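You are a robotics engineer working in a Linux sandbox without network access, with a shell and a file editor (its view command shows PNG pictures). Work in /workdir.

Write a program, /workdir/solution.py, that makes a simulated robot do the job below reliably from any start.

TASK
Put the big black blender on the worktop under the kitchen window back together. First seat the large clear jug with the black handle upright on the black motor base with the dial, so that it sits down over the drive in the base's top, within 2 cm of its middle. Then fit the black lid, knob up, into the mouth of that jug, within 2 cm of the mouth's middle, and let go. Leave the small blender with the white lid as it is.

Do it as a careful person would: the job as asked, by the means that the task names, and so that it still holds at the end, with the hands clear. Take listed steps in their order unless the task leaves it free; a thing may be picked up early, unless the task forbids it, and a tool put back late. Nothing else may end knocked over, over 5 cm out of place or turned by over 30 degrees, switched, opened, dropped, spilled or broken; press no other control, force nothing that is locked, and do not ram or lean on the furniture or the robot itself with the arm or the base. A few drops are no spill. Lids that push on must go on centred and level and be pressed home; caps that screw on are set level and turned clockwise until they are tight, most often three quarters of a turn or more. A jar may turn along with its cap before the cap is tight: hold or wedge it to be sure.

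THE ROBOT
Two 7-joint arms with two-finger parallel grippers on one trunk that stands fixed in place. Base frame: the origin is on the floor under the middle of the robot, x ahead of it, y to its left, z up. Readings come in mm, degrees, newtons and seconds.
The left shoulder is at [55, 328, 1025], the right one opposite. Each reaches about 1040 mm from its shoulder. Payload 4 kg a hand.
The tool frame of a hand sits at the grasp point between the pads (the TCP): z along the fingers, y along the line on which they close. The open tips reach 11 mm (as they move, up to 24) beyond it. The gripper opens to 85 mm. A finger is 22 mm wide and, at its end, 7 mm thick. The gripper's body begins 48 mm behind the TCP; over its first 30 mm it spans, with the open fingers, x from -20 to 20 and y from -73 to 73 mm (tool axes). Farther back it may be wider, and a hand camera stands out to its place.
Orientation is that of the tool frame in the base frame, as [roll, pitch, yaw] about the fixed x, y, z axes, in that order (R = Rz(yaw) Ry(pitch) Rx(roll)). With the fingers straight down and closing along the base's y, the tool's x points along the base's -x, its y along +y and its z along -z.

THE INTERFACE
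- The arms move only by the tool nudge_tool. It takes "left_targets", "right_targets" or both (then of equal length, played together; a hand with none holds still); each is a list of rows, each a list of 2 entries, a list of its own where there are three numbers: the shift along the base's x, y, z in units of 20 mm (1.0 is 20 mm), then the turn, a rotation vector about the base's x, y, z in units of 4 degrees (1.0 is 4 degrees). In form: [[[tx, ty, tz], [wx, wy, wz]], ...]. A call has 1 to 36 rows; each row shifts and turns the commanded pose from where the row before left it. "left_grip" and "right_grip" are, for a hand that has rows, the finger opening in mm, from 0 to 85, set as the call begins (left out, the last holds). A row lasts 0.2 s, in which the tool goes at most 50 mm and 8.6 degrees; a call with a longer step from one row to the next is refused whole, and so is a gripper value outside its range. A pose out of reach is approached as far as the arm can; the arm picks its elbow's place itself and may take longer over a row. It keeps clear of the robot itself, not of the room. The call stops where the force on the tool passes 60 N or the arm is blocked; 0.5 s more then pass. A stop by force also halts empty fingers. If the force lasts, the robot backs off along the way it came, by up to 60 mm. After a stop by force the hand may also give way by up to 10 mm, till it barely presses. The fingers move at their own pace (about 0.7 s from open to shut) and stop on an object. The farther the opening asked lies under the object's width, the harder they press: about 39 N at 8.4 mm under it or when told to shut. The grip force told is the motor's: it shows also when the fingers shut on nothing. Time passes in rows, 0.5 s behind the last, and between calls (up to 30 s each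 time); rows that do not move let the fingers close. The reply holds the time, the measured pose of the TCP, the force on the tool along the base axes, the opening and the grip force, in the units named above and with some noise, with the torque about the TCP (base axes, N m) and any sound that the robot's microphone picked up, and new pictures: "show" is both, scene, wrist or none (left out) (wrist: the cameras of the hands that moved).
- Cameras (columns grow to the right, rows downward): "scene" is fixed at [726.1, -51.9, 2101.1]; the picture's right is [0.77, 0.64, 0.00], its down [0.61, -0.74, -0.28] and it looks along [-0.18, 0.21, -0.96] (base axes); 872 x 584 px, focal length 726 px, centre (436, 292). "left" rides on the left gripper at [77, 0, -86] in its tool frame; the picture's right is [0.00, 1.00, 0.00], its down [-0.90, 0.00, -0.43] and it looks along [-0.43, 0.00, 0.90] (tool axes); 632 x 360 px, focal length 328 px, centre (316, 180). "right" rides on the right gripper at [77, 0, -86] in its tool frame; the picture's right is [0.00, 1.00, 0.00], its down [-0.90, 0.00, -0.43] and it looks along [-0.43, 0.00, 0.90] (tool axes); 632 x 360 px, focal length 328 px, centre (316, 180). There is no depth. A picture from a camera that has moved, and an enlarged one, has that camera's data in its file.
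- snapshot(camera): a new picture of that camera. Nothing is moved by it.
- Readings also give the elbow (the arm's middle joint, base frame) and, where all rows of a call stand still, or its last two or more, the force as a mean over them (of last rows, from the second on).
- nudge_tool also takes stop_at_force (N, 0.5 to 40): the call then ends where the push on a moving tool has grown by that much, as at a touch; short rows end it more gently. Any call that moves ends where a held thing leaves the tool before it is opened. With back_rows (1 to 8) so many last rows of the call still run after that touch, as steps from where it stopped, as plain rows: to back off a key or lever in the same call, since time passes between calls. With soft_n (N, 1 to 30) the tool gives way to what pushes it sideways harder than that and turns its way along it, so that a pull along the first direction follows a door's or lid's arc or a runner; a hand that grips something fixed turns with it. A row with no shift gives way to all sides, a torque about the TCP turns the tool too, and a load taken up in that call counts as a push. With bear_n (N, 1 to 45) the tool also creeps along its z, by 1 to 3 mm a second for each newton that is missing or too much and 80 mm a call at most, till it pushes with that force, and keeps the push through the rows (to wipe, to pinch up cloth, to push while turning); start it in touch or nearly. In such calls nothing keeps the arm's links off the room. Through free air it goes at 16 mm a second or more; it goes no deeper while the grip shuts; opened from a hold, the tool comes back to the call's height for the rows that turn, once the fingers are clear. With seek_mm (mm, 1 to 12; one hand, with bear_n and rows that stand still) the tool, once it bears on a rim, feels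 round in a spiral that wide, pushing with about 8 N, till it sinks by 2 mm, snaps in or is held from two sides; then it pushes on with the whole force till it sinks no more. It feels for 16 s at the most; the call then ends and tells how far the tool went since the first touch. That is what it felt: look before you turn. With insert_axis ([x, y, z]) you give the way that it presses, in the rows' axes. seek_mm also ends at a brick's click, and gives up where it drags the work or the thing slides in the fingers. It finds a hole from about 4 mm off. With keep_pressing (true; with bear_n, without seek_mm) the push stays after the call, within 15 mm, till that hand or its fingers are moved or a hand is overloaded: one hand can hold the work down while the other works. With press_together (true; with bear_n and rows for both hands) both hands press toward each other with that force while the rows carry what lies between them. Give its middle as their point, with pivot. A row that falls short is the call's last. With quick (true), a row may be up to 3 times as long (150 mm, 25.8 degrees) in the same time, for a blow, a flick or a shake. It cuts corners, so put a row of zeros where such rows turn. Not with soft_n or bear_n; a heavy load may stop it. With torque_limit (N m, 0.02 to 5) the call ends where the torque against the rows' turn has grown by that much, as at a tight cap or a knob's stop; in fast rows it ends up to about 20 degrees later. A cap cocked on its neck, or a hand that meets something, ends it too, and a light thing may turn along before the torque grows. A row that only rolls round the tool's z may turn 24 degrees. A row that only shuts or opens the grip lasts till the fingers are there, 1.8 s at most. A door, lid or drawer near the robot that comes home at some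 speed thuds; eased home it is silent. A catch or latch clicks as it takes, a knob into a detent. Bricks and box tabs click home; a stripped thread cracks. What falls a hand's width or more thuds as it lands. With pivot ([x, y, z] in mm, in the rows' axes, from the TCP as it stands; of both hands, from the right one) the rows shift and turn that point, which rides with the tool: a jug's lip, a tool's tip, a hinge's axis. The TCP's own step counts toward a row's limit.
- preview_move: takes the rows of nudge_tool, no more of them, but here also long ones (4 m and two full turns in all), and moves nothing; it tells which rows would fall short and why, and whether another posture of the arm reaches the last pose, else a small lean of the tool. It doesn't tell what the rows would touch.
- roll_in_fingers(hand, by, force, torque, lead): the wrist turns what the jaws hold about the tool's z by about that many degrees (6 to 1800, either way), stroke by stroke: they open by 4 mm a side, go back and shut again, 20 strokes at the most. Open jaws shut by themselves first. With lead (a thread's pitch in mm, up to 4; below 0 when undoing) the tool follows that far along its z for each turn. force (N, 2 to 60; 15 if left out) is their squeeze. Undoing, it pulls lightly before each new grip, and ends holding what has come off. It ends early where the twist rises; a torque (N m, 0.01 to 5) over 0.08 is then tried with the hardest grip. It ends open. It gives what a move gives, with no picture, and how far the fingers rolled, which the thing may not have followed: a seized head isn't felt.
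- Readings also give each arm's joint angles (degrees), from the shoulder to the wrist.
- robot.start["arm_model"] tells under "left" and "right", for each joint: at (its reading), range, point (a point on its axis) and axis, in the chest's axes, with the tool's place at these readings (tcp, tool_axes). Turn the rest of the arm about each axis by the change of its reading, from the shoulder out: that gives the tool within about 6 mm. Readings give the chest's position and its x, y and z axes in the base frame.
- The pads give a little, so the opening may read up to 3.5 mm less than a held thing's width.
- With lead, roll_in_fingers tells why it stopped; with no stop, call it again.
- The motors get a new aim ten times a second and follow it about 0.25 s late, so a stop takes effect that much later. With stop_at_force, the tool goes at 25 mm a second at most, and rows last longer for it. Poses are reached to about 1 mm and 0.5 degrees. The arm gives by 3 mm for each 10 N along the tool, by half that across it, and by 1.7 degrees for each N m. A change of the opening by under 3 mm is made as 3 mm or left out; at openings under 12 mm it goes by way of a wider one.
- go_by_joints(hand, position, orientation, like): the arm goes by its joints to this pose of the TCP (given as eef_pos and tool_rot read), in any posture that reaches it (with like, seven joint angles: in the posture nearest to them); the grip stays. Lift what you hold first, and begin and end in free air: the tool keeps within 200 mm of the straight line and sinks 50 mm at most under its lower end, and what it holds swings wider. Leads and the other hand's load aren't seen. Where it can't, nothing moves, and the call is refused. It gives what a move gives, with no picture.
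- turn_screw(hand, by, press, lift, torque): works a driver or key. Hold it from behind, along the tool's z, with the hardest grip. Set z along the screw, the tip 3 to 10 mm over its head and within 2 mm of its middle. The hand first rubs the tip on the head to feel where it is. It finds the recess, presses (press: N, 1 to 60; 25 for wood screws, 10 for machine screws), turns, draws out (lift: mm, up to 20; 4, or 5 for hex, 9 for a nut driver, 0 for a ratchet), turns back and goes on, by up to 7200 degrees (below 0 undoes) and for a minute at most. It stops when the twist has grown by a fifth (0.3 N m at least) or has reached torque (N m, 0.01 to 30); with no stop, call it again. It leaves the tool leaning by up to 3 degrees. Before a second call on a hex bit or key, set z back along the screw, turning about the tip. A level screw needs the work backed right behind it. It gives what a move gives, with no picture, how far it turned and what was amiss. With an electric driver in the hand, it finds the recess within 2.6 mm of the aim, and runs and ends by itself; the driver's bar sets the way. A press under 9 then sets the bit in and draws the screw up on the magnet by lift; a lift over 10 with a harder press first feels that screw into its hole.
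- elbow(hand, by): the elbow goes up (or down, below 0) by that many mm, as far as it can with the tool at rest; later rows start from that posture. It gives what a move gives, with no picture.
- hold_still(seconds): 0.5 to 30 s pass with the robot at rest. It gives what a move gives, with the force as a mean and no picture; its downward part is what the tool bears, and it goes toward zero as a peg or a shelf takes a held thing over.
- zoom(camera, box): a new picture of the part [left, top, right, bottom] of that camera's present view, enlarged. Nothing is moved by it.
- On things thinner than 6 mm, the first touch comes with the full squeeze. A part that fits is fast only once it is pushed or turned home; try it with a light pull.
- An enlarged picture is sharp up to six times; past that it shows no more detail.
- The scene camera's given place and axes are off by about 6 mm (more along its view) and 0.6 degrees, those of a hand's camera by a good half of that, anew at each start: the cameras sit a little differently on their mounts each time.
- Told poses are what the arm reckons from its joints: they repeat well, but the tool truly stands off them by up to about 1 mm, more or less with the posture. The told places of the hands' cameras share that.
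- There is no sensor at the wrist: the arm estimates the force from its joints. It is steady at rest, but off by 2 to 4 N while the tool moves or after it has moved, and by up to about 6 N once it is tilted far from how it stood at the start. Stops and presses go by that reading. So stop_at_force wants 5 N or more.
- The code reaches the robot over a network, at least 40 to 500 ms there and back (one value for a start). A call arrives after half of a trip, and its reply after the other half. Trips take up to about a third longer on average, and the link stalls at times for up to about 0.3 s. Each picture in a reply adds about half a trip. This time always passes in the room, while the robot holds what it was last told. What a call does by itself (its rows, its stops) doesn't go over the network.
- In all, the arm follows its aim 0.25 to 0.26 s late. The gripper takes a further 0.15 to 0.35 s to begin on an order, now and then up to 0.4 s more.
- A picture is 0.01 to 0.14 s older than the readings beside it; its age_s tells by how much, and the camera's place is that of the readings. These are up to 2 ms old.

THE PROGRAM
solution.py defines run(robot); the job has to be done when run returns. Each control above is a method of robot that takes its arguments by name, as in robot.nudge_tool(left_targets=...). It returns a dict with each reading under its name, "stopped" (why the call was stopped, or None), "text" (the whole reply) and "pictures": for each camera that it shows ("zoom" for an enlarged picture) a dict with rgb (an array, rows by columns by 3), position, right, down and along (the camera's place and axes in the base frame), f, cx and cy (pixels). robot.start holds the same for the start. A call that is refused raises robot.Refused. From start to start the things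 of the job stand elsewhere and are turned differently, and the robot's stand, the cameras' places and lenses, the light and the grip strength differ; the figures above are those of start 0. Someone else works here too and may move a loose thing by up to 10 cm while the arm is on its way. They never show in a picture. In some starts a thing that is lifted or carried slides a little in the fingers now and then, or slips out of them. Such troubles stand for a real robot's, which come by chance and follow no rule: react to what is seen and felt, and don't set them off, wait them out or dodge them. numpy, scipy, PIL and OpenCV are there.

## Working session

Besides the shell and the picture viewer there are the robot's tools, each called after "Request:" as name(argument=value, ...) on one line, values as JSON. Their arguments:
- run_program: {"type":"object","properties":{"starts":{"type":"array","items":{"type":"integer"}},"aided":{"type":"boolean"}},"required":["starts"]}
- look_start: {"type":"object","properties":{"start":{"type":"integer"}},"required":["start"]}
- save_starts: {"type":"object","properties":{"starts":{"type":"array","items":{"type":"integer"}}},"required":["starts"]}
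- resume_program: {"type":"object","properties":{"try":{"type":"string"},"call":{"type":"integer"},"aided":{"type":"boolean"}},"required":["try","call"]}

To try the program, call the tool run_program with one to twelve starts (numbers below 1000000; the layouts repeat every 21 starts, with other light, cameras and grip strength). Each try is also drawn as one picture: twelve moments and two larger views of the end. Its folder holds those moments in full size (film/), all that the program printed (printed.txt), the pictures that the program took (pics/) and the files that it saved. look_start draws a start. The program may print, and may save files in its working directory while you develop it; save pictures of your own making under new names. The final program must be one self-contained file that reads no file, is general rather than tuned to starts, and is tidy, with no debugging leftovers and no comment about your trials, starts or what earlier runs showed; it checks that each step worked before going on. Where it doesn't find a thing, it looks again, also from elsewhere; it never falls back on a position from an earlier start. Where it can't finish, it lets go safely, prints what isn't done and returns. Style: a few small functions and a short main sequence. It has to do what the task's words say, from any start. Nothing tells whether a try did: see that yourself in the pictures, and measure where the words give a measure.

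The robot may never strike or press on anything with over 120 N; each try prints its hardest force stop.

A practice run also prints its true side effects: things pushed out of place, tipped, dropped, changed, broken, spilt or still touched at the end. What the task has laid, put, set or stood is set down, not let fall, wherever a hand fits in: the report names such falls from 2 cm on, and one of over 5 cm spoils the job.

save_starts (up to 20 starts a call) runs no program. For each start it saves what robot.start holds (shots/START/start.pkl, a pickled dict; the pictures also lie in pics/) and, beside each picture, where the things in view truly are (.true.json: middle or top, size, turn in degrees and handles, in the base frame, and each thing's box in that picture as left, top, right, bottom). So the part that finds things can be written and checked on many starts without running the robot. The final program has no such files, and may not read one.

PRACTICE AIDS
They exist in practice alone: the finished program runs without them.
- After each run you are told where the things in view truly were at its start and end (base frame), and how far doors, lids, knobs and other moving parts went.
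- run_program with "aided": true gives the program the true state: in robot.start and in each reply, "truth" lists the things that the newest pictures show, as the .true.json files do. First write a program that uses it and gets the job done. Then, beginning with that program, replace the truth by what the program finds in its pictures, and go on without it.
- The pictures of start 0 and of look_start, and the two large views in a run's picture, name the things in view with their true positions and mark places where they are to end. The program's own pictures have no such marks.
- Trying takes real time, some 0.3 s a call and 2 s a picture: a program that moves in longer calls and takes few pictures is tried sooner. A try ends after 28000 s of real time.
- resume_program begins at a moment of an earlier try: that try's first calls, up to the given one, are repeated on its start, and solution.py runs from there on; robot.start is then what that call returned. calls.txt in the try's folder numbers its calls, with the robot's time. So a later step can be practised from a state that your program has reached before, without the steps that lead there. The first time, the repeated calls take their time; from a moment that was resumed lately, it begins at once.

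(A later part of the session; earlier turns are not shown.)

```bash
cd /workdir && cat core.py
```

```text
"""Put the big blender together: the jug onto its motor base, then the lid into the jug.

The left hand does the work; the right hand's camera watches the jug's foot while it is seated.
Things are found by fitting the outlines of their black parts to the hand cameras' pictures.
Lengths are in mm, angles in degrees, and poses are 4 x 4 matrices in the robot's base frame.
"""
from collections import namedtuple
from contextlib import suppress

import cv2
import numpy as np
from numpy.linalg import inv, norm
from scipy.spatial.transform import Rotation

SAME = np.eye(4)


class Setback(Exception):
    """A step did not work."""


# ---------------------------------------------------------------- geometry

def frame(position=(0, 0, 0), yaw=0, pitch=0, roll=0):
    pose = np.eye(4)
    pose[:3, :3] = Rotation.from_euler('xyz', [roll, pitch, yaw], degrees=True).as_matrix()
    pose[:3, 3] = position
    return pose


def pointing(position, azimuth, down):
    """Tool pose with the camera on top and the fingers pointing `down` degrees below level."""
    return frame(position, azimuth, down - 90, 180)


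def apply(pose, points):
    return points @ pose[:3, :3].T + pose[:3, 3]


def raised(pose, height):
    return frame([0, 0, height]) @ pose


def backed(tool, distance):
    return tool @ frame([0, 0, -distance])


def yaw_of(pose):
    return np.degrees(np.arctan2(pose[1, 0], pose[0, 0]))


def between(pose, goal):
    """The shift and the turn, as a rotation vector, from a pose to a goal."""
    return goal[:3, 3] - pose[:3, 3], Rotation.from_matrix(goal[:3, :3] @ pose[:3, :3].T).as_rotvec(degrees=True)


def offset(pose, goal):
    """How far a pose is from its goal: sideways, in height and in tilt."""
    rest = inv(goal) @ pose
    return norm(rest[:2, 3]), rest[2, 3], np.degrees(np.arccos(min(rest[2, 2], 1)))


def sits(pose, seat):
    sideways, height, tilt = offset(pose, seat)
    return sideways < 10 and abs(height) < 3 and tilt < 2.2


def grid(*axes):
    return np.stack(np.meshgrid(*axes, indexing='ij'), -1).reshape(-1, len(axes))


# ---------------------------------------------------------------- shapes: each part is a stack of rings

def loft(profile, power=4):
    """Rounded squares, given as (half width, height)."""
    angles = np.arange(32) * np.pi / 16
    ring = np.c_[np.cos(angles), np.sin(angles)]
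    ring /= norm(ring, power, axis=1)[:, None]
    return np.array([np.c_[ring * half, np.full(32, z)] for half, z in profile])


def tube(path, radius):
    """A round bar along a path of (x, z)."""
    path = np.insert(np.array(path, float), 1, 0, axis=1)
    legs = np.diff(path, axis=0)
    legs /= norm(legs, axis=1)[:, None]
    across = np.cross(np.r_[legs[:1], legs[:-1] + legs[1:], legs[-1:]], [0, 1, 0])
    across /= norm(across, axis=1)[:, None]
    angles = np.arange(12)[:, None] * np.pi / 6
    return path[:, None] + radius * (np.cos(angles) * [0, 1, 0] + np.sin(angles) * across[:, None])


def block(pose, x, y, height):
    """A box with these half widths; with no height it is a flat patch."""
    ring = np.array([[x, y], [-x, y], [-x, -y], [x, -y]])
    return apply(pose, np.array([np.c_[ring * k, np.full(4, z)] for k, z in ((1, 0), (1, height), (0, height))]))


# Origins: the middle of the base's top, of the jug's foot (x towards the handle) and of the lid's underside.
Thing = namedtuple('Thing', 'name parts height yaws')
WORKTOP, SEAT = 925, 1080
BODY = loft([(86.2, -156.8), (82.9, -91), (80.5, -60), (79.1, -36.8), (69.2, 0.2), (0, 0.2)], 4.77)
LUGS = [block(frame(yaw=yaw) @ frame([63.5, 0, 0]), 4.5, 11.3, 6.5) for yaw in (0, 90, 180, 270)]
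HANDLE = tube([(66.2, 216.4), (100.3, 209), (107.4, 202.6), (109.6, 194.7),
               (104.2, 88.2), (102.9, 84.6), (99.2, 79.6), (58.4, 58.4)], 9.25)
COLLAR = loft([(54.2, 0), (55.6, 15.8)])
BASE = Thing('motor base', [BODY, *LUGS], SEAT, (-15, 0, 15))
JUG = Thing('jug', [HANDLE, COLLAR], WORKTOP, range(-130, -49, 8))
LID = Thing('lid', [loft([(0, 6.7), (69.3, 6.7), (69.5, 16.5), (0, 16.5)])], WORKTOP, range(0, 90, 10))
TOP_BAR, MOUTH = frame([88, 0, 211.7]), frame([0, 0, 227], 90)
PAD_STRIPS = [block(frame([11, y, -9.2], pitch=90), 17.25, 2.6, 0) for y in (-46.86, 46.86)]
STANDING, MEASURED = (8, 8, 0.3, 0.1, 0.1, 6), (0.4, 0.4, 0.3, 0.1, 0.1, 0.2)


# ---------------------------------------------------------------- seeing

class View:
    """A picture, the pose of its camera, and which of its pixels are free of known things in the way."""

    def __init__(self, picture, mount=SAME):
        self.grey = cv2.GaussianBlur(np.float32(picture['rgb'].max(2)), (0, 0), 0.7)
        self.free = np.pad(np.ones(np.subtract(self.grey.shape, 8), np.uint8), 4)
        self.pose = np.r_[np.transpose([picture[k] for k in ('right', 'down', 'along', 'position')]), SAME[3:]] @ mount
        self.f, self.centre = picture['f'], np.array([picture['cx'], picture['cy']]) - 0.5

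    def project(self, points, pose=SAME):
        seen = apply(inv(self.pose) @ pose, points)
        return self.centre + self.f * seen[..., :2] / np.maximum(seen[..., 2:], 1)

    def hide(self, corners, pose):
        cv2.fillConvexPoly(self.free, cv2.convexHull(np.int32(self.project(np.array(corners), pose))), 0)


def sample(image, pixels):
    return cv2.remap(image, np.float32(pixels).reshape(len(pixels), -1, 2), None,
                     cv2.INTER_LINEAR).reshape(pixels.shape[:-1])


def contour(part, eye):
    """The directed edges that bound the faces of a part which are turned to the eye."""
    onward = np.roll(part, -1, 1)
    normals = np.cross(onward[1:] - part[:-1], part[1:] - onward[:-1])
    front = np.int8(np.sum(normals * (eye - part[:-1]), 2) > 1e-6)
    rings = np.diff(front, axis=0, prepend=0, append=0), part, onward
    seams = np.roll(front, 1, 1) - front, part[:-1], part[1:]
    return np.concatenate([np.stack([a[side == k], b[side == k]][::k], 1)
                           for k in (1, -1) for side, a, b in (rings, seams)])


def outline(view, parts, pose, spacing):
    """Points on the parts' outline, so many pixels apart, and the outward direction in the picture at each."""
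    edges = np.concatenate([contour(part, (inv(pose) @ view.pose)[:3, 3]) for part in parts])
    steps = np.diff(view.project(edges, pose), axis=1)[:, 0]
    lengths = norm(steps, axis=1).clip(1e-6, 700)
    along = np.linspace(0, lengths.sum(), int(lengths.sum() / spacing) + 3)[1:-1]
    i = np.searchsorted(lengths.cumsum(), along)
    rest = ((lengths.cumsum()[i] - along) / lengths[i])[:, None]
    return edges[i, 0] * rest + edges[i, 1] * (1 - rest), steps[i, ::-1] * [-1, 1] / lengths[i, None]


def best_shift(view, parts, pose, reach, dark=1):
    """Shift the pose, within reach along x, y and z, to where its outline has the most contrast."""
    step = 3 * norm(apply(pose, parts[0]).mean((0, 1)) - view.pose[:3, 3]) / view.f
    shifts = grid(*[step * np.arange(-n, n + 1) for n in np.ceil(np.divide(reach, step)).clip(0, 15)])
    points, outward = outline(view, parts, pose, 7)
    pixels = view.project(apply(pose, points) + shifts[:, None])
    light, shade = (sample(view.grey, pixels + 2.5 * k * outward) for k in (dark, -dark))
    scores = np.mean(((light - shade) / (light + shade + 10)).clip(-0.1, 0.3) * sample(view.free, pixels), 1)
    return frame(shifts[scores.argmax()]) @ pose, scores.max()


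def find_edges(view, pixels, outward, span):
    """The distance from each pixel to the best dark-to-light edge across it, and that edge's strength."""
    across = np.arange(-span - 3, span + 3.1, 0.5)
    grey = sample(view.grey, pixels[:, None] + across[:, None] * outward[:, None])
    strength = (grey[:, 8:-4] - grey[:, 4:-8]) / (grey[:, :-12] + 15) * np.exp(-0.5 * (across[6:-6] / span) ** 2)
    near = strength.argmax(1)[:, None] + np.arange(3, 10)
    weight = (np.take_along_axis(grey, near + 1, 1) - np.take_along_axis(grey, near - 1, 1)).clip(1e-3) ** 2
    return np.average(across[near], 1, weight), strength.max(1)


def fit(view, parts, start, slack, dark=1):
    """Fit the outline to the picture's edges; slack is the doubt in x, y, z, roll, pitch and yaw.

    Returns the pose and its support: the share of the outline in view that lies on an edge.
    """
    def moved(change):
        return start @ frame(change[:3], *change[:2:-1])

    change, prior = np.zeros(6), np.diag(1 / np.square(slack))
    for span in (10, 8, 6, 6, 4, 4, 3, 2, 2):
        points, outward = outline(view, parts, moved(change), 4)
        pixels = view.project(points, moved(change))
        free = sample(view.free, pixels) > 0
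        if free.sum() < 30:
            return start, 0
        points, pixels, outward = points[free], pixels[free], dark * outward[free]
        miss, strength = find_edges(view, pixels, outward, span)
        slopes = 100 * np.stack([np.sum((view.project(points, moved(change + little)) - pixels) * outward, 1)
                                 for little in np.eye(6) / 100], 1)
        step = np.zeros(6)
        for scale in (1, 0.6, 0.4, 0.3):
            weighted = slopes.T * (strength / 0.25).clip(0, 1) / (1 + ((miss - slopes @ step) / scale / span) ** 2) ** 2
            step = np.linalg.solve(weighted @ slopes + prior, weighted @ miss - prior @ change)
        change += step
    return moved(change), np.mean((np.abs(miss - slopes @ step) < 1.2) & (strength > 0.06))


def best(candidates):
    """Of pairs (pose, score), the one with the highest score."""
    return max(candidates, key=lambda candidate: candidate[1])


def locate(view, thing, guesses, reach, slack):
    """The thing's pose near one of the guesses; a later guess has to fit clearly better than an earlier one."""
    fits = [fit(view, thing.parts, start, slack)
            for guess in guesses for start in (guess, best_shift(view, thing.parts, guess, reach)[0])]
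    pose, support = best((pose, support - 0.02 * rank) for rank, (pose, support) in enumerate(fits))
    if support < 0.5:
        raise Setback(f'the {thing.name} is not where it was expected')
    return pose


def search(view, thing, xs, ys):
    """The thing's most likely pose, standing anywhere between these limits, and its support."""
    tiles = grid(np.arange(xs[0] + 35, xs[1], 70), np.arange(ys[0] + 35, ys[1], 70), [thing.height])
    leads = [best(best_shift(view, thing.parts, frame(tile, yaw), (35, 35, 0)) for yaw in thing.yaws) for tile in tiles]
    leads.sort(key=lambda lead: -lead[1])
    fits = [fit(view, thing.parts, pose, STANDING) for pose, _ in leads[:5]]
    return best((pose, support * min(1, best_shift(view, thing.parts, pose, (0, 0, 0))[1] / 0.15))
                for pose, support in fits)


# ---------------------------------------------------------------- the hands

def row(shift, turn):
    return [(shift / 20).tolist(), (turn / 4).tolist()]


class Hand:
    STILL = [[[0, 0, 0], [0, 0, 0]]]

    def __init__(self, robot, side):
        self.robot, self.side, self.reply, self.mount = robot, side, robot.start, SAME

    @property
    def pose(self):
        return frame(self.reply[self.side + '_eef_pos'], *self.reply[self.side + '_tool_rot'][::-1])

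    @property
    def width(self):
        return self.reply[self.side + '_grip_width']

    @property
    def joints(self):
        return self.reply[self.side + '_joint angles']

    def play(self, rows, **options):
        """Run rows; False if they were stopped."""
        for i in range(0, len(rows), 36):
            self.reply = self.robot.nudge_tool(**{self.side + '_targets': rows[i:i + 36]}, **options)
            if self.reply['stopped']:
                return False
        return True

    def reach(self, goal, held=SAME, step=24, **options):
        """Take the tool, or what it holds, straight towards a pose; False if something stopped it."""
        start = self.pose @ held
        shift, turn = between(start, goal)
        count = int(max(norm(shift), 4 * norm(turn)) / step) + 1
        lever = self.pose[:3, 3] - start[:3, 3]
        path = [shift * k + Rotation.from_rotvec(turn * k, degrees=True).apply(lever)
                for k in np.linspace(0, 1, count + 1)]
        return self.play([row(part, turn / count) for part in np.diff(path, axis=0)], **options)

    def can_follow(self, goals):
        rows = [row(*between(pose, goal)) for pose, goal in zip([self.pose, *goals], goals)]
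        return 'every row is in reach' in self.robot.preview_move(**{self.side + '_targets': rows})['text']

    def feel(self, goal, held=SAME, force=7):
        """The same, slowly and only until something is touched."""
        return self.reach(goal, held, 3, stop_at_force=force)

    def move(self, goal, held=SAME):
        """Get to a pose by a way that has to be free; on a short way the hand feels ahead."""
        go = self.feel if norm((self.pose @ held - goal)[:3, 3]) < 50 else self.reach
        if not go(goal, held):
            raise Setback(f'the {self.side} hand {self.reply["stopped"]}')
        if norm((self.pose @ held - goal)[:3, 3]) > 12:
            raise Setback(f'the {self.side} hand cannot get there')

    def swing(self, goal, posture):
        try:
            self.reply = self.robot.go_by_joints(
                hand=self.side, position=goal[:3, 3].tolist(), like=posture,
                orientation=Rotation.from_matrix(goal[:3, :3]).as_euler('xyz', degrees=True).tolist())
        except self.robot.Refused:
            self.move(goal)
        return not self.reply['stopped']

    def raise_elbow(self, by):
        with suppress(self.robot.Refused):
            self.reply = self.robot.elbow(hand=self.side, by=by)

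    def grip(self, width):
        self.play(self.STILL * 5, **{self.side + '_grip': width})

    def look(self):
        self.play(self.STILL, show='wrist')
        view = View(self.reply['pictures'][self.side], self.mount)
        gap, tip = self.width / 2, 24 - 13 * (self.width / 85) ** 2
        finger = 12, [(gap - 1, tip), (gap + 9, tip), (gap + 18, tip - 38), (gap - 1, -55)]
        links = 20, [(gap + 2, tip - 45), (gap + 38, tip - 51), (0, -62), (gap / 2 + 55, -62)]
        for side in (1, -1):
            for half, corners in (finger, links):
                view.hide([(x, side * y, z) for x in (-half, half) for y, z in corners], self.pose)
        return view

    def calibrate(self):
        """Learn how the camera sits on its mount from the light strips on the open pads; True if they were clear."""
        self.grip(85)
        self.play(self.STILL, show='wrist')
        view = View(self.reply['pictures'][self.side])
        strips = [apply(inv(view.pose) @ self.pose, strip) for strip in PAD_STRIPS]
        guess, _ = best_shift(view, strips, view.pose, (12, 12, 12), dark=-1)
        pose, support = fit(view, strips, guess, (3, 3, 3, 0.3, 0.3, 0.3), dark=-1)
        if support > 0.6:
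            self.mount = inv(pose) @ view.pose
        return support > 0.6


class Load:
    """What the fingers shut on for a `with` block. If that fails, it is taken back the way it came and set down."""
< truncated lines 335-344 >
..._(self, failure, *_):
        if failure:
            self.hand.play(Hand.STILL * 4)  # fingers that have lost their load need a moment to shut
            if self.gripped:
                self.take_back()
            self.let_go()

    @property
    def gripped(self):
        return 12 < self.hand.width < self.opening - 6

    @property
    def pose(self):
        return self.hand.pose @ self.held

    @pose.setter
    def pose(self, seen):
        self.held = inv(self.hand.pose) @ seen

    def lift(self, base):
        """Up a little, and out from under the dials and handles of what stands in a row with the base."""
        if not self.hand.reach(raised(self.hand.pose, 20), step=7):
            raise Setback('the lift was stopped')
        self.carry(drawn_back(self.pose, base))

    def carry(self, goal, posture=None):
        """Straight to a pose, or by the joints where the arm has to arrive in a certain posture."""
        if not self.gripped:
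            raise Setback('the fingers hold nothing')
        if posture is None:
            self.hand.move(goal, self.held)
        elif not self.hand.swing(goal @ inv(self.held), posture):
            raise Setback('the arm was stopped')
        self.trail.append(goal)

    def take_back(self):
        for goal in reversed(self.trail):
            if not self.hand.reach(goal, self.held, 15):
                break
        self.set_down()

    def set_down(self):
        """Down to the first touch, then with open fingers on to where it stands flat and hangs on neither of them."""
        self.hand.feel(raised(self.hand.pose, WORKTOP - 20 - self.pose[2, 3]))
        self.hand.grip(self.opening)
        self.hand.feel(raised(self.hand.pose, WORKTOP - self.pose[2, 3]), force=10)

    def let_go(self):
        self.hand.grip(self.opening)
        self.hand.reach(backed(self.hand.pose, 65), step=6)


SHOULDER, NEAR, FAR = np.array([60, 330, 1025]), 268, 720
ELBOW_UP, CARRYING = [0, -30, 0, 105, 0, 50, 0], [15, -25, 0, 105, 70, 25, 35]
PARKED, MIDWAY = pointing([280, -480, 1280], 0, 25), pointing([330, 50, 1150], 35, 10)
LOOKOUTS = [pointing([330, 380, 1330], 0, 32), pointing([340, 130, 1320], -8, 40), pointing([330, 250, 1330], 15, 45),
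            pointing([360, 0, 1320], -20, 40), pointing([320, 470, 1320], -15, 42)]


def wrist_of(tool):
    return backed(tool, 310)[:3, 3]


def stretch(tool):
    """How far the left wrist is from its shoulder; the arm can do NEAR to FAR."""
    return norm(wrist_of(tool) - SHOULDER)


def drawn_back(pose, base):
    return frame([min(0, base[0, 3] - 220 - pose[0, 3]), 0, 0]) @ pose


def get_ready(left, right):
    for hand, station in ((left, LOOKOUTS[0]), (right, PARKED)):
        calibrated = hand.calibrate()
        hand.move(frame([270 - hand.pose[0, 3], 0, 1260 - hand.pose[2, 3]]) @ hand.pose)
        hand.swing(station, ELBOW_UP)
        if not calibrated and not hand.calibrate():
            print(f'The {hand.side} camera is used as it was told, without calibration.')


def find(left, thing, first, xs):
    """Look for a thing from one lookout after the other, until it is seen plainly or twice in one place."""
    leads = []
    for lookout in np.roll(LOOKOUTS, -first, 0):
        left.move(lookout)
        pose, support = search(left.look(), thing, xs, (-230, 680))
        if support > 0.55 or support > 0.35 and any(offset(pose, lead)[0] < 8 for lead in leads):
            return pose
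        leads.append(pose)
    raise Setback(f'the {thing.name} is not to be seen')


def close_in(hand, opening, thing, pose, stages):
    """Go through tool poses given in the thing's frame: measure it from the first two, then see that it stays put."""
    hand.grip(opening)
    for count, stage in enumerate(stages):
        hand.move(pose @ stage)
        reach, slack = ((10, 10, 0), STANDING) if count < 2 else ((0, 0, 0), MEASURED)
        pose = locate(hand.look(), thing, [pose], reach, slack)
    return pose


def park(right):
    if right.pose[0, 3] > 320:
        right.reach(backed(right.pose, 45), step=10)
    if right.pose[1, 3] > MIDWAY[1, 3]:
        right.reach(MIDWAY)
    right.reach(PARKED)
    right.swing(PARKED, ELBOW_UP)


def withdraw(left):
    """Leave whatever is between the open fingers and return to the first lookout."""
    if left.pose[0, 3] > 380 or left.pose[2, 3] < 1250:
        left.reach(backed(left.pose, 45), step=10)
        left.reach(raised(left.pose, max(0, 1300 - left.pose[2, 3])))
    left.reach(LOOKOUTS[0], left_grip=85)
    left.swing(LOOKOUTS[0], ELBOW_UP)


# ---------------------------------------------------------------- the jug

def handle_grasp(down):
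    """One finger through the handle's loop and one above it, so that its top bar cannot fall out."""
    return TOP_BAR @ frame(pitch=12.3) @ frame(roll=-down) @ frame(yaw=5, roll=-90) @ frame([0, 0, 4])


def plan_handle(hand, jug, way):
    """Stages to the flattest grasp from which the arm can take the jug along a way, with room to spare; or None."""
    jug = frame([-12, 0, 0]) @ jug
    for down in range(0, 41, 4):
        stages = [raised(backed(handle_grasp(down + max(0, far - 45) / 5), far), max(0, far - 105))
                  for far in (160, 132, 105, 75, 48, 22, 0)]
        carrying = [pose @ stages[-1] for pose in (raised(jug, 200), *way)]
        if hand.can_follow([jug @ stage for stage in stages] + carrying):
            return stages
    return None


def shift_jug(left, right, jug, base):
    """Stand the jug in front of the robot, with either hand, so that one grasp serves both to lift and to seat it."""
    withdraw(left)
    spot = frame([base[0, 3] - 260, -20, WORKTOP + 20], -90)
    for hand in (left, right):
        if stages := plan_handle(hand, jug, [raised(spot, 180), spot]):
            with Load(hand, close_in(hand, 36, JUG, jug, stages)) as load:
                load.lift(base)
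                for goal in (raised(load.pose, 180), raised(spot, 180), raised(spot, 15)):
                    load.carry(goal)
                load.set_down()
                load.let_go()
            return
    raise Setback('neither hand can reach the jug')


def carry_jug(load, lane):
    """Along the lane and down to just above the base, keeping the shoulder and the forearm off their stops."""
    left = load.hand
    load.carry(raised(load.pose, 180))
    would_wind_shoulder = left.joints[0] < 0 < left.joints[5]
    load.carry(lane[0], CARRYING if would_wind_shoulder else None)
    left.raise_elbow(200)
    load.carry(lane[1])
    would_wind_forearm = left.joints[5] < -5
    left.raise_elbow(-50 if would_wind_forearm else 200)
    load.carry(raised(load.pose, -112))


def watch_jug(right, load):
    """See with the right camera where the jug is; it may have sagged and swung about the bar in the fingers."""
    guesses = [load.pose @ TOP_BAR @ frame(yaw=-12 * sag, pitch=-7 * sag) @ inv(TOP_BAR) for sag in (0, 0.5, 1)]
    load.pose = locate(right.look(), JUG, guesses, (20, 20, 10), (6, 6, 6, 3, 3, 4))
    return load.pose


def centre_jug(right, load, goal):
    for _ in range(4):
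        load.hand.move(goal, load.held)
        sideways, _, tilt = offset(watch_jug(right, load), goal)
        if sideways < 1.2 and tilt < 1.5:
            break


def seat_jug(right, load, base):
    """Bring the foot down between the lugs of the base and let go once it sits there. Returns the jug's pose."""
    seat = base @ frame(yaw=-90)
    for shift in ((25, -35, 18), (0, 0, 16)):
        watch_jug(right, load)
        load.carry(frame(shift) @ seat)
    watch_jug(right, load)
    for x, y in ((0, 0), (3, 0), (0, -3), (0, 3), (-3, 0)):
        centre_jug(right, load, frame([x, y, 14]) @ seat)
        load.hand.feel(raised(load.hand.pose, -26))
        if sits(watch_jug(right, load), seat):
            load.hand.grip(load.opening)
            if sits(jug := watch_jug(right, load), seat):
                load.let_go()
                load.pose = jug
                return watch_jug(right, load)
            load.hand.grip(0)
        load.hand.reach(raised(load.hand.pose, 14 - offset(load.pose, seat)[1]), step=5)
    raise Setback('the jug does not sit down on the base')


def place_jug(left, right):
    """Carry the jug over the small blender, beside the wall cabinet, and seat it. Returns its pose there."""
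    base = find(left, BASE, 0, (590, 930))
    x, y, _ = base[:3, 3]
    jug = find(left, JUG, 1, (330, x - 130))
    lane = [frame([x + ahead, y - 40, SEAT + 150], -90) for ahead in (-240, 35)]
    stages = plan_handle(left, jug, lane)
    if stages is None:
        shift_jug(left, right, jug, base)
        raise Setback('the jug had to be shifted first')
    with Load(left, close_in(left, 36, JUG, jug, stages)) as load:
        load.lift(base)
        carry_jug(load, lane)
        try:
            right.grip(0)
            right.move(MIDWAY)
            right.move(pointing([x - 240, y - 90, SEAT + 80], 30, -8) @ frame([-77, 0, 86]))
            base = locate(right.look(), BASE, [base], (20, 20, 3), (5, 5, 2, 0.15, 0.15, 3))
            jug = seat_jug(right, load, base)
        finally:
            park(right)
    if not sits(jug, base):
        raise Setback('the jug did not stay in its seat')
    return frame([*jug[:2, 3], SEAT], yaw_of(jug))


# ---------------------------------------------------------------- the lid

DIPPED = frame(pitch=2.5, roll=-5)


def knob_grasp(azimuth, down):
    """The pads on the knob, with their tips just clear of the lid's plate."""
    height = 19.5 + 21 * np.sin(np.radians(down)) + 11 * np.cos(np.radians(down))
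    return frame(yaw=azimuth) @ pointing([-3, 0, height], 0, down)


def plan_lid(lid, mouth):
    """The square lid's pose, by one of its four sides, and a grasp that the arm can do both here and at the mouth."""
    plans = [(None, -np.inf)]
    for down, azimuth, quarter in grid(range(16, 41, 4), range(32, 61, 2), range(0, 360, 90)):
        side, grasp = lid @ frame(yaw=quarter), knob_grasp(azimuth, down)
        heading = yaw_of(side @ frame(yaw=azimuth))
        room = min(FAR - stretch(raised(mouth, 12) @ DIPPED @ grasp), FAR - 90 - stretch(side @ grasp),
                   stretch(drawn_back(side, mouth) @ grasp) - NEAR, mouth[0, 3] - 222 - wrist_of(side @ grasp)[0],
                   3 * (heading + 15), 3 * (100 - heading), 20)
        if room > 0:
            plans.append(((side, grasp), room - abs(down - 30) / 5 - abs(azimuth - 42) / 5))
    return best(plans)[0]


def reach_knob(left, lid, grasp):
    """Bring the fingers down round the knob. Returns the lid's pose."""
    stages = [raised(backed(grasp, far), height) for far, height in ((50, 130), (25, 70), (0, 28), (0, 0))]
    return close_in(left, 60, LID, lid, stages)


def watch_lid(load):
    """See how the lid lies in the fingers; it may have drooped between the pads."""
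    in_hand = LID._replace(parts=[apply(load.held, part) for part in LID.parts])
    guesses = [load.hand.pose @ frame(pitch=droop) for droop in (0, -10)]
    load.pose = locate(load.hand.look(), in_hand, guesses, (0, 0, 0), (4, 1, 4, 2, 5, 2)) @ load.held


def turn_lid(left, lid, mouth):
    """Turn the lid on the worktop, so that one grasp serves both to lift and to fit it."""
    turn = (25 + yaw_of(mouth) - yaw_of(lid) + 45) % 90 - 45
    with Load(left, reach_knob(left, lid, knob_grasp(65 - turn / 2 - yaw_of(lid), 55))) as load:
        load.lift(mouth)
        load.carry(load.pose @ frame(yaw=turn))
        load.set_down()
        load.let_go()


def press_home(load, mouth):
    """Slide the plug's far corner into the mouth, under the cabinet, then level the lid, press it down and let go."""
    for goal in (frame([-3, -8, 11]) @ DIPPED, frame([2, 2, 9]) @ DIPPED, frame([1.5, 1.5, 5])):
        load.hand.feel(mouth @ goal, load.held)
    load.hand.feel(raised(mouth, -6), load.held, 9)
    load.let_go()


def fetch_lid(left, mouth):
    """Take the lid from the worktop, past the wall cabinet, into the mouth."""
    lid = find(left, LID, 0, (330, mouth[0, 3] - 110))
    plan = plan_lid(lid, mouth)
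    if plan is None:
        turn_lid(left, lid, mouth)
        raise Setback('the lid had to be turned first')
    with Load(left, reach_knob(left, *plan)) as load:
        load.lift(mouth)
        watch_lid(load)
        for goal in (raised(load.pose, 130), mouth @ frame([-230, -45, -170]), mouth @ frame([-230, -45, 28]),
                     mouth @ frame([-4, -40, 28]), mouth @ frame([-4, -38, 24]), mouth @ frame([-4, -36, 13]) @ DIPPED):
            load.carry(goal)
            watch_lid(load)
        press_home(load, mouth)


def refit_lid(left, lid, mouth):
    """Take hold of a lid that has caught on the rim and fit it again, a little towards its low side."""
    grasp = knob_grasp(40, 22)
    left.grip(60)
    for distance in (90, 45, 0):
        left.move(backed(lid @ grasp, distance))
    with Load(left, lid) as load:
        press_home(load, frame(60 * lid[:3, 2] * [1, 1, 0]) @ mouth)


def look_at_mouth(left, jug):
    """The poses of the jug's mouth, told by its handle, and of the lid on it; None if no lid is there."""
    left.move(jug @ MOUTH @ pointing([-150, -110, 63], 36, 22))
    view = left.look()
    view.hide(grid((-170, 200), (40, 200), (30, 60)), jug @ MOUTH)
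    mouth = locate(view, JUG._replace(parts=[HANDLE]), [jug], (0, 0, 0), (3, 0.2, 0.3, 0.1, 0.1, 3)) @ MOUTH
    lid, contrast = best_shift(view, LID.parts, mouth @ frame([0, -12, 4]), (20, 30, 6))
    return mouth, locate(view, LID, [lid], (0, 0, 0), (4, 4, 4, 3, 3, 3)) if contrast > 0.12 else None


def place_lid(left, jug):
    mouth, lid = look_at_mouth(left, jug)
    if lid is None:
        fetch_lid(left, mouth)
    elif not sits(lid, mouth):
        refit_lid(left, lid, mouth)
    mouth, lid = look_at_mouth(left, jug)
    if lid is None or not sits(lid, mouth):
        raise Setback('the lid does not sit in the mouth')


# ---------------------------------------------------------------- the job

def persist(left, right, step, tries):
    """Repeat a step until it works, and take the hands away after each try."""
    for remaining in reversed(range(tries)):
        try:
            return step()
        except Setback as setback:
            if not remaining:
                raise
            print(f'Trying again: {setback}.')
        finally:
            withdraw(left)
            park(right)


def run(robot):
    left, right = Hand(robot, 'left'), Hand(robot, 'right')
    undone = 'the jug is not on its base and the lid is not on the jug'
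    try:
        get_ready(left, right)
        jug = persist(left, right, lambda: place_jug(left, right), 6)
        undone = 'the lid is not on the jug'
        persist(left, right, lambda: place_lid(left, jug), 12)
        print('The jug is seated on its base and the lid is in its mouth.')
    except (Setback, robot.Refused) as setback:
        print(f'Not done: {undone} ({setback}).')
```

```bash
cd /workdir && cat runs/047_start121/printed.txt; ls runs/047_start121/pics | head -100; cat dev.py
```

```text
Trying again: the jug is not where it was expected.
Trying again: the lid is not where it was expected.
Trying again: the lid is not where it was expected.
Trying again: the lid is not where it was expected.
Trying again: the lid is not where it was expected.
Trying again: the lid is not where it was expected.
Trying again: the lid is not where it was expected.
Trying again: the lid is not where it was expected.
The jug is seated on its base and the lid is in its mouth.
000_left.json
000_left.png
000_right.json
000_right.png
000_scene.json
000_scene.png
002_left.json
002_left.png
007_right.json
007_right.png
013_left.json
013_left.png
016_left.json
016_left.png
022_left.json
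022_left.png
024_left.json
024_left.png
026_left.json
026_left.png
037_left.json
037_left.png
040_left.json
040_left.png
046_left.json
046_left.png
048_left.json
048_left.png
050_left.json
050_left.png
053_left.json
053_left.png
056_left.json
056_left.png
058_left.json
058_left.png
061_left.json
061_left.png
078_right.json
078_right.png
079_right.json
079_right.png
082_right.json
082_right.png
085_right.json
085_right.png
087_right.json
087_right.png
089_right.json
089_right.png
092_right.json
092_right.png
094_right.json
094_right.png
098_right.json
098_right.png
113_left.json
113_left.png
115_left.json
115_left.png
119_left.json
119_left.png
121_left.json
121_left.png
123_left.json
123_left.png
126_left.json
126_left.png
135_left.json
135_left.png
137_left.json
137_left.png
140_left.json
140_left.png
143_left.json
143_left.png
145_left.json
145_left.png
147_left.json
147_left.png
156_left.json
156_left.png
159_left.json
159_left.png
162_left.json
162_left.png
164_left.json
164_left.png
166_left.json
166_left.png
175_left.json
175_left.png
178_left.json
178_left.png
181_left.json
181_left.png
183_left.json
183_left.png
185_left.json
185_left.png


# ======== development wrapper: logs only ========
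import builtins, pickle, sys
np.set_printoptions(precision=1, suppress=True, linewidth=200)
_OUT = open('out.txt', 'w'); _LOG = []; _KNOWN = {}; _STATE = {}
def _p(*a): builtins.print(*a, file=_OUT, flush=True)
def print(*a): builtins.print(*a); _p('##', *a)
def _six(T): return np.r_[T[:3, 3], Rotation.from_matrix(T[:3, :3]).as_euler('xyz', degrees=True)]
def _callers():
    f = sys._getframe(2)
    while f:
        n = f.f_code.co_name
        if (n == '__exit__' or not n.startswith(('_', '<'))) and n not in ('move', 'feel', 'reach', 'play', 'grip', 'carry', 'swing'): return n
        f = f.f_back
def _true(name):
    K = _KNOWN
    if name == 'jug':
        j = K['blender jug']; m = K['jug blender jug mouth']['top']
        src = np.array([[0, 0, 227], [108, 0, 141], [27.5, 0, 117.5]]); dst = np.array([m, j['handles'][0], j['centre']])
        if j['tilt'] <= 0: return frame([m[0], m[1], m[2] - 227], j['yaw'])
        R, _ = Rotation.align_vectors(dst - dst.mean(0), src - src.mean(0)); T = np.eye(4); T[:3, :3] = R.as_matrix(); T[:3, 3] = dst.mean(0) - R.apply(src.mean(0)); return T
    if name == 'lid': l = K['blender lid']; return frame(np.array(l['centre']) - [0, 0, 21], l['yaw'])
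    b = K['jug blender base']; return frame(b['top'], b['yaw'])
def _err(name, T):
    try: G = _true(name)
    except KeyError: return str(_six(T))
    t = _KNOWN['blender lid']['tilt'] if name == 'lid' else _KNOWN['blender jug']['tilt'] if name == 'jug' else 0
    c = np.array([0, 0, 21. if name == 'lid' else 0])
    return 'true %s y%.0f t%d err %s y%.1f t%.1f' % (np.round(G[:3, 3]).astype(int), yaw_of(G), t, apply(T, c) - apply(G, c), (yaw_of(T) - yaw_of(G) + 45) % 90 - 45, offset(T, SAME)[2])
def _m(self, ok):
    r = self.reply
    _p('m %.0f' % r['clock'], self.side[0], _callers(), np.round(self.pose[:3, 3]).astype(int), np.round(r[self.side + '_joint angles']).astype(int), 'E', np.round(r[self.side + '_elbow']).astype(int), 'F', np.round(r[self.side + '_force']).astype(int), 'w%.0f' % self.width, 'STOP ' + r['stopped'][:90] if not ok else '')
_play = Hand.play
def _play2(self, rows, **o):
    ok = _play(self, rows, **o); r = self.reply
    for t in r.get('truth') or []: _KNOWN[t['name']] = t
    if 'show' in o:
        c = dict(r['pictures'][self.side]); c['png'] = cv2.imencode('.png', c.pop('rgb'))[1]
        _LOG.append(dict(tag='look', cam=self.side, view=c, known=dict(_KNOWN), tool=self.pose, width=self.width, mount=self.mount, calls=[], clock=r['clock']))
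    elif rows[0] != Hand.STILL[0] or not ok: _m(self, ok)
    for l in r['text'].split('\n'):
        if 'reach' in l or 'sound' in l or 'heard' in l: _p('!!', l[:160])
    return ok
Hand.play = _play2
_swing = Hand.swing
def _swing2(self, goal, posture): r = _swing(self, goal, posture); _m(self, not self.reply['stopped']); return r
Hand.swing = _swing2
_elb = Hand.raise_elbow
def _elb2(self, *a):
    before = self.reply; _elb(self, *a); _p('elbow', *a, 'refused' if self.reply is before else self.reply['text'].split('\n')[0][:150]); _m(self, not self.reply['stopped'])
Hand.raise_elbow = _elb2
_fit = fit
def fit(view, parts, start, slack, dark=1):
    r = _fit(view, parts, start, slack, dark); _STATE.setdefault('fits', []).append(r)
    if dark < 0: _p('calib', _six(inv(r[0]) @ view.pose), 'sup %.2f' % r[1]); _LOG[-1]['tag'] = 'calib'
    return r
_locate = locate
def locate(view, thing, guesses, reach, slack):
    f = sys._getframe(1); who = f.f_code.co_name; _STATE['fits'] = []
    held = f.f_locals['load'].held if who == 'watch_lid' else SAME
    try: return _locate(view, thing, guesses, reach, slack)
    finally:
        T, s = _STATE['fits'][int(np.argmax([s - 0.02 * k for k, (_, s) in enumerate(_STATE['fits'])]))]; _LOG[-1]['tag'] = who; _LOG[-1]['calls'].append((thing.name, guesses[0] @ held, reach, slack, T @ held, s))
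        _p('see %d' % (len(_LOG) - 1), who, thing.name, 'sup %.2f' % s, _err(thing.name, T @ held), *(('slid', _six(inv(guesses[0]) @ T)) if who == 'watch_lid' else ()))
_search = search
def search(view, thing, xs, ys):
    T, s = _search(view, thing, xs, ys); _LOG[-1]['tag'] = 'search'; _LOG[-1]['calls'].append((thing.name, None, xs, ys, T, s))
    _p('see %d search' % (len(_LOG) - 1), thing.name, 'sup %.2f' % s, _err(thing.name, T)); return T, s
_run = run
def run(robot):
    try: _run(robot)
    finally: pickle.dump(_LOG, open('log.pkl', 'wb'))
```

```bash
cd /workdir && sed -n 330,348p core.py; python3 -c "
import cv2,numpy as np
ims=[cv2.imread(f'runs/047_start121/pics/{n}_left.png') for n in (119,121,123,126)]
cv2.imwrite('v_121.png',np.vstack([np.hstack(ims[:2]),np.hstack(ims[2:])]))
"; cat runs/047_start121/pics/121_left.json; cat trace.py; sed -n 110,130p runs/047_start121/calls.txt | cut -c1-200
```

```text
class Load:
    """What the fingers shut on for a `with` block. If that fails, it is taken back the way it came and set down."""

    def __init__(self, hand, pose):
        self.hand, self.opening, self.trail = hand, hand.width, []
        self.pose = pose

    def __enter__(self):
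        self.hand.grip(0)
        return self

    def __exit__(self, failure, *_):
        if failure:
            self.hand.play(Hand.STILL * 4)  # fingers that have lost their load need a moment to shut
            if self.gripped:
                self.take_back()
            self.let_go()
{"position": [553.1, 385.3, 1141.6], "right": [0.6778, -0.7352, -0.0027], "down": [-0.5234, -0.4799, -0.7041], "along": [0.5165, 0.4786, -0.7101], "f": 327.5, "cx": 316.0, "cy": 180.0, "age_s": 0.023}"""tool poses at each picture of an unaided try"""
import sys,glob,json,numpy as np
from scipy.spatial.transform import Rotation
np.set_printoptions(precision=0,suppress=True,linewidth=200)
d=sys.argv[1]; lo,hi=int(sys.argv[2]),int(sys.argv[3])
T={int(l.split()[0]):l.split()[1] for l in open(d+'/calls.txt')}
M=np.array([[0,1,0],[-0.9,0,-0.43],[-0.43,0,0.9]]).T; M=Rotation.from_matrix(M).as_matrix()
for f in sorted(glob.glob(d+'/pics/*.json')):
    n=f.split('/')[-1]; k=int(n.split('_')[0])
    if not lo<=k<=hi or 'scene' in n: continue
    c=json.load(open(f)); R=np.array([c['right'],c['down'],c['along']]).T@M.T; p=np.array(c['position'])-R@[77,0,-86]
    z=R[:,2]; print(n[:-5],T.get(k),p,'az %.0f down %.0f'%(np.degrees(np.arctan2(z[1],z[0])),-np.degrees(np.arcsin(z[2]))))
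110 263.7 s nudge_tool
111 264.6 s nudge_tool
112 266.2 s nudge_tool
113 267.1 s nudge_tool
114 268.6 s nudge_tool
115 269.5 s nudge_tool
116 272.4 s nudge_tool
117 273.5 s nudge_tool
118 275.4 s nudge_tool
119 279.6 s nudge_tool
120 282.6 s nudge_tool
121 283.9 s go_by_joints
122 284.8 s nudge_tool
123 285.7 s go_by_joints
124 289.5 s nudge_tool
125 290.4 s nudge_tool
126 294.3 s nudge_tool
127 295.2 s nudge_tool
128 299.2 s nudge_tool
129 302.9 s nudge_tool
130 303.8 s nudge_tool
```

View /workdir/v_121.png

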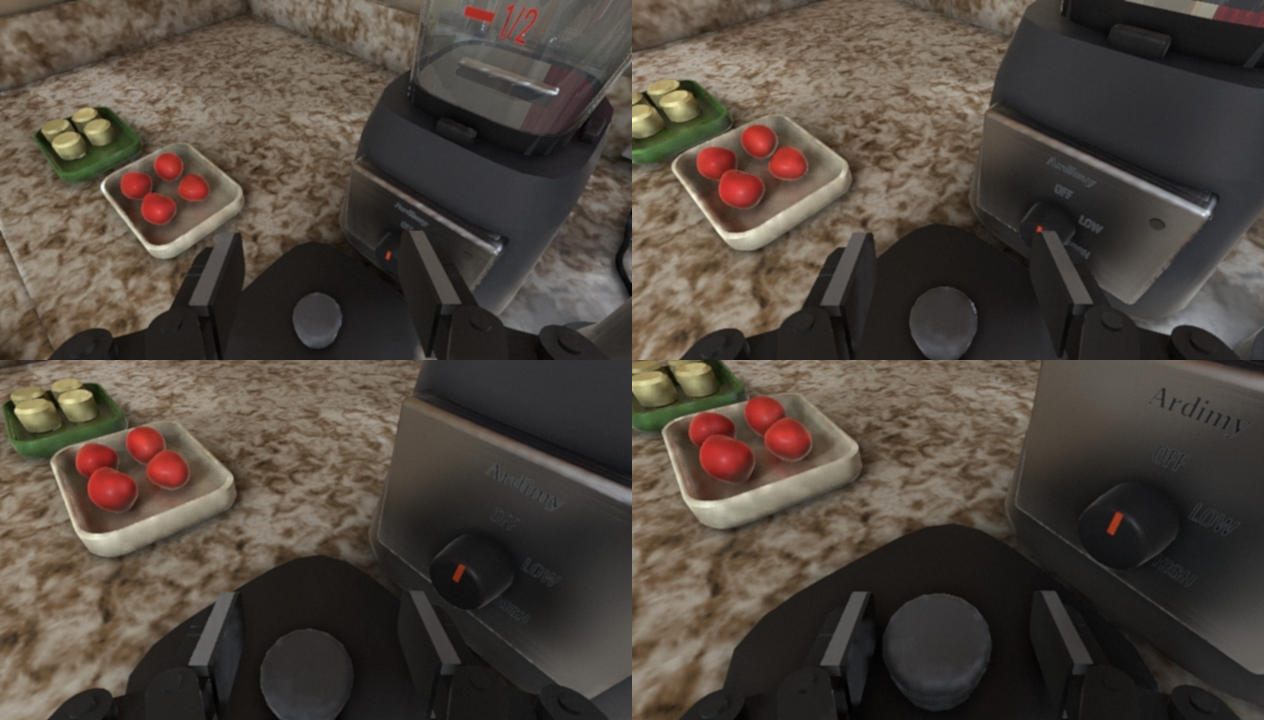

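```bash
cd /workdir && ls runs | wc -l; ls runs/*/log.pkl | wc -l; ls runs | tail -60 | tr '\n' ' '; ls *.py | tr '\n' ' '; cat sm.py; nproc
```

```text
136
68
034_start107 034_start108 034_start109 035_start104 035_start106 035_start109 036_start106 037_start104 038_start1 038_start11 038_start20 039_start1 039_start11 039_start2 039_start20 039_start4 040_start1 040_start2 040_start20 041_start0 041_start11 041_start19 041_start9 042_start19 042_start9 043_start19 043_start2 043_start9 044_start11 044_start19 044_start2 044_start9 045_start11 045_start13 045_start15 045_start20 045_start30 045_start9 046_start110 046_start111 046_start112 046_start113 046_start114 046_start115 046_start116 046_start117 046_start118 046_start119 046_start120 046_start127 047_start121 047_start122 047_start123 047_start124 047_start125 047_start126 047_start128 047_start129 047_start130 048_start123 aid.py aid2.py aid3.py aidlib.py ba.py cat.py core.py core_v1.py core_v2a.py core_v2b.py core_v2c.py core_v2d.py core_v2e.py core_v3a.py core_v4a.py core_v4b.py dev.py ex1.py ex10.py ex11.py ex12.py ex13.py ex14.py ex15.py ex16.py ex17.py ex18.py ex19.py ex2.py ex3.py ex4.py ex5.py ex6.py ex7.py ex8.py ex9.py hackA.py hackB.py k2.py kin.py lib.py lv.py mont.py rectv.py shapes.py sm.py solution.py t1.py t10.py t11.py t12.py t13.py t14.py t15.py t16.py t17.py t18.py t19.py t2.py t20.py t21.py t22.py t23.py t24.py t25.py t26.py t27.py t28.py t29.py t3.py t30.py t31.py t32.py t4.py t5.py t6.py t7.py t8.py t9.py tab.py trace.py vis.py vt.py """compact summary of dev runs"""
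import sys,re,glob,numpy as np
from collections import defaultdict
for pat in sys.argv[1:]:
  for d in sorted(glob.glob(f'runs/{pat}*')):
    S=defaultdict(list); E=[]; notes=[]; Q=[]
    for l in open(d+'/out.txt'):
        m=re.match(r'see \d+ (\S+) (.*?) sup (\S+) true .*err \[(.*?)\] y(\S+)',l)
        if m: S[m[1][:9]+':'+m[2][:3]].append([float(m[3]),np.abs(np.array(m[4].split(),float)).max(),abs(float(m[5]))])
        m=re.match(r'm \d+ l (\S+) \[.*?\] \[(.*?)\] E \[(.*?)\] F \[(.*?)\]',l)
        if m: E.append((m[1],np.array(m[3].split(),int))); Q.append(np.array(m[2].split(),int))
        if l.startswith(('##','!!')) and 'is seated' not in l: notes.append(l.strip()[:110])
        if 'STOP' in l and not re.search('seat_jug|press_home|set_down',l): notes.append(re.sub(r'\s+',' ',re.sub(r'\] \[.*?\] E \[.*?\]',']',l))[:130])
    print(d[5:],' '.join('%s %.2f/%.1f/%.1f'%(k,min(a[0] for a in v if a[1]<12 or k[0]=='w'),max(a[1] for a in v if a[1]<12 or k[0]=='w'),max(a[2] for a in v if a[1]<12 or k[0]=='w')) for k,v in S.items()))
    e=max(E,key=lambda e:e[1][1]); print('   elbow maxy',*e,'maxx',*max(E,key=lambda e:e[1][0]),'minz',*min(E,key=lambda e:e[1][2]),'|q|',np.abs(Q).max(0))
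    for n in notes: print('   ',n)
2
```

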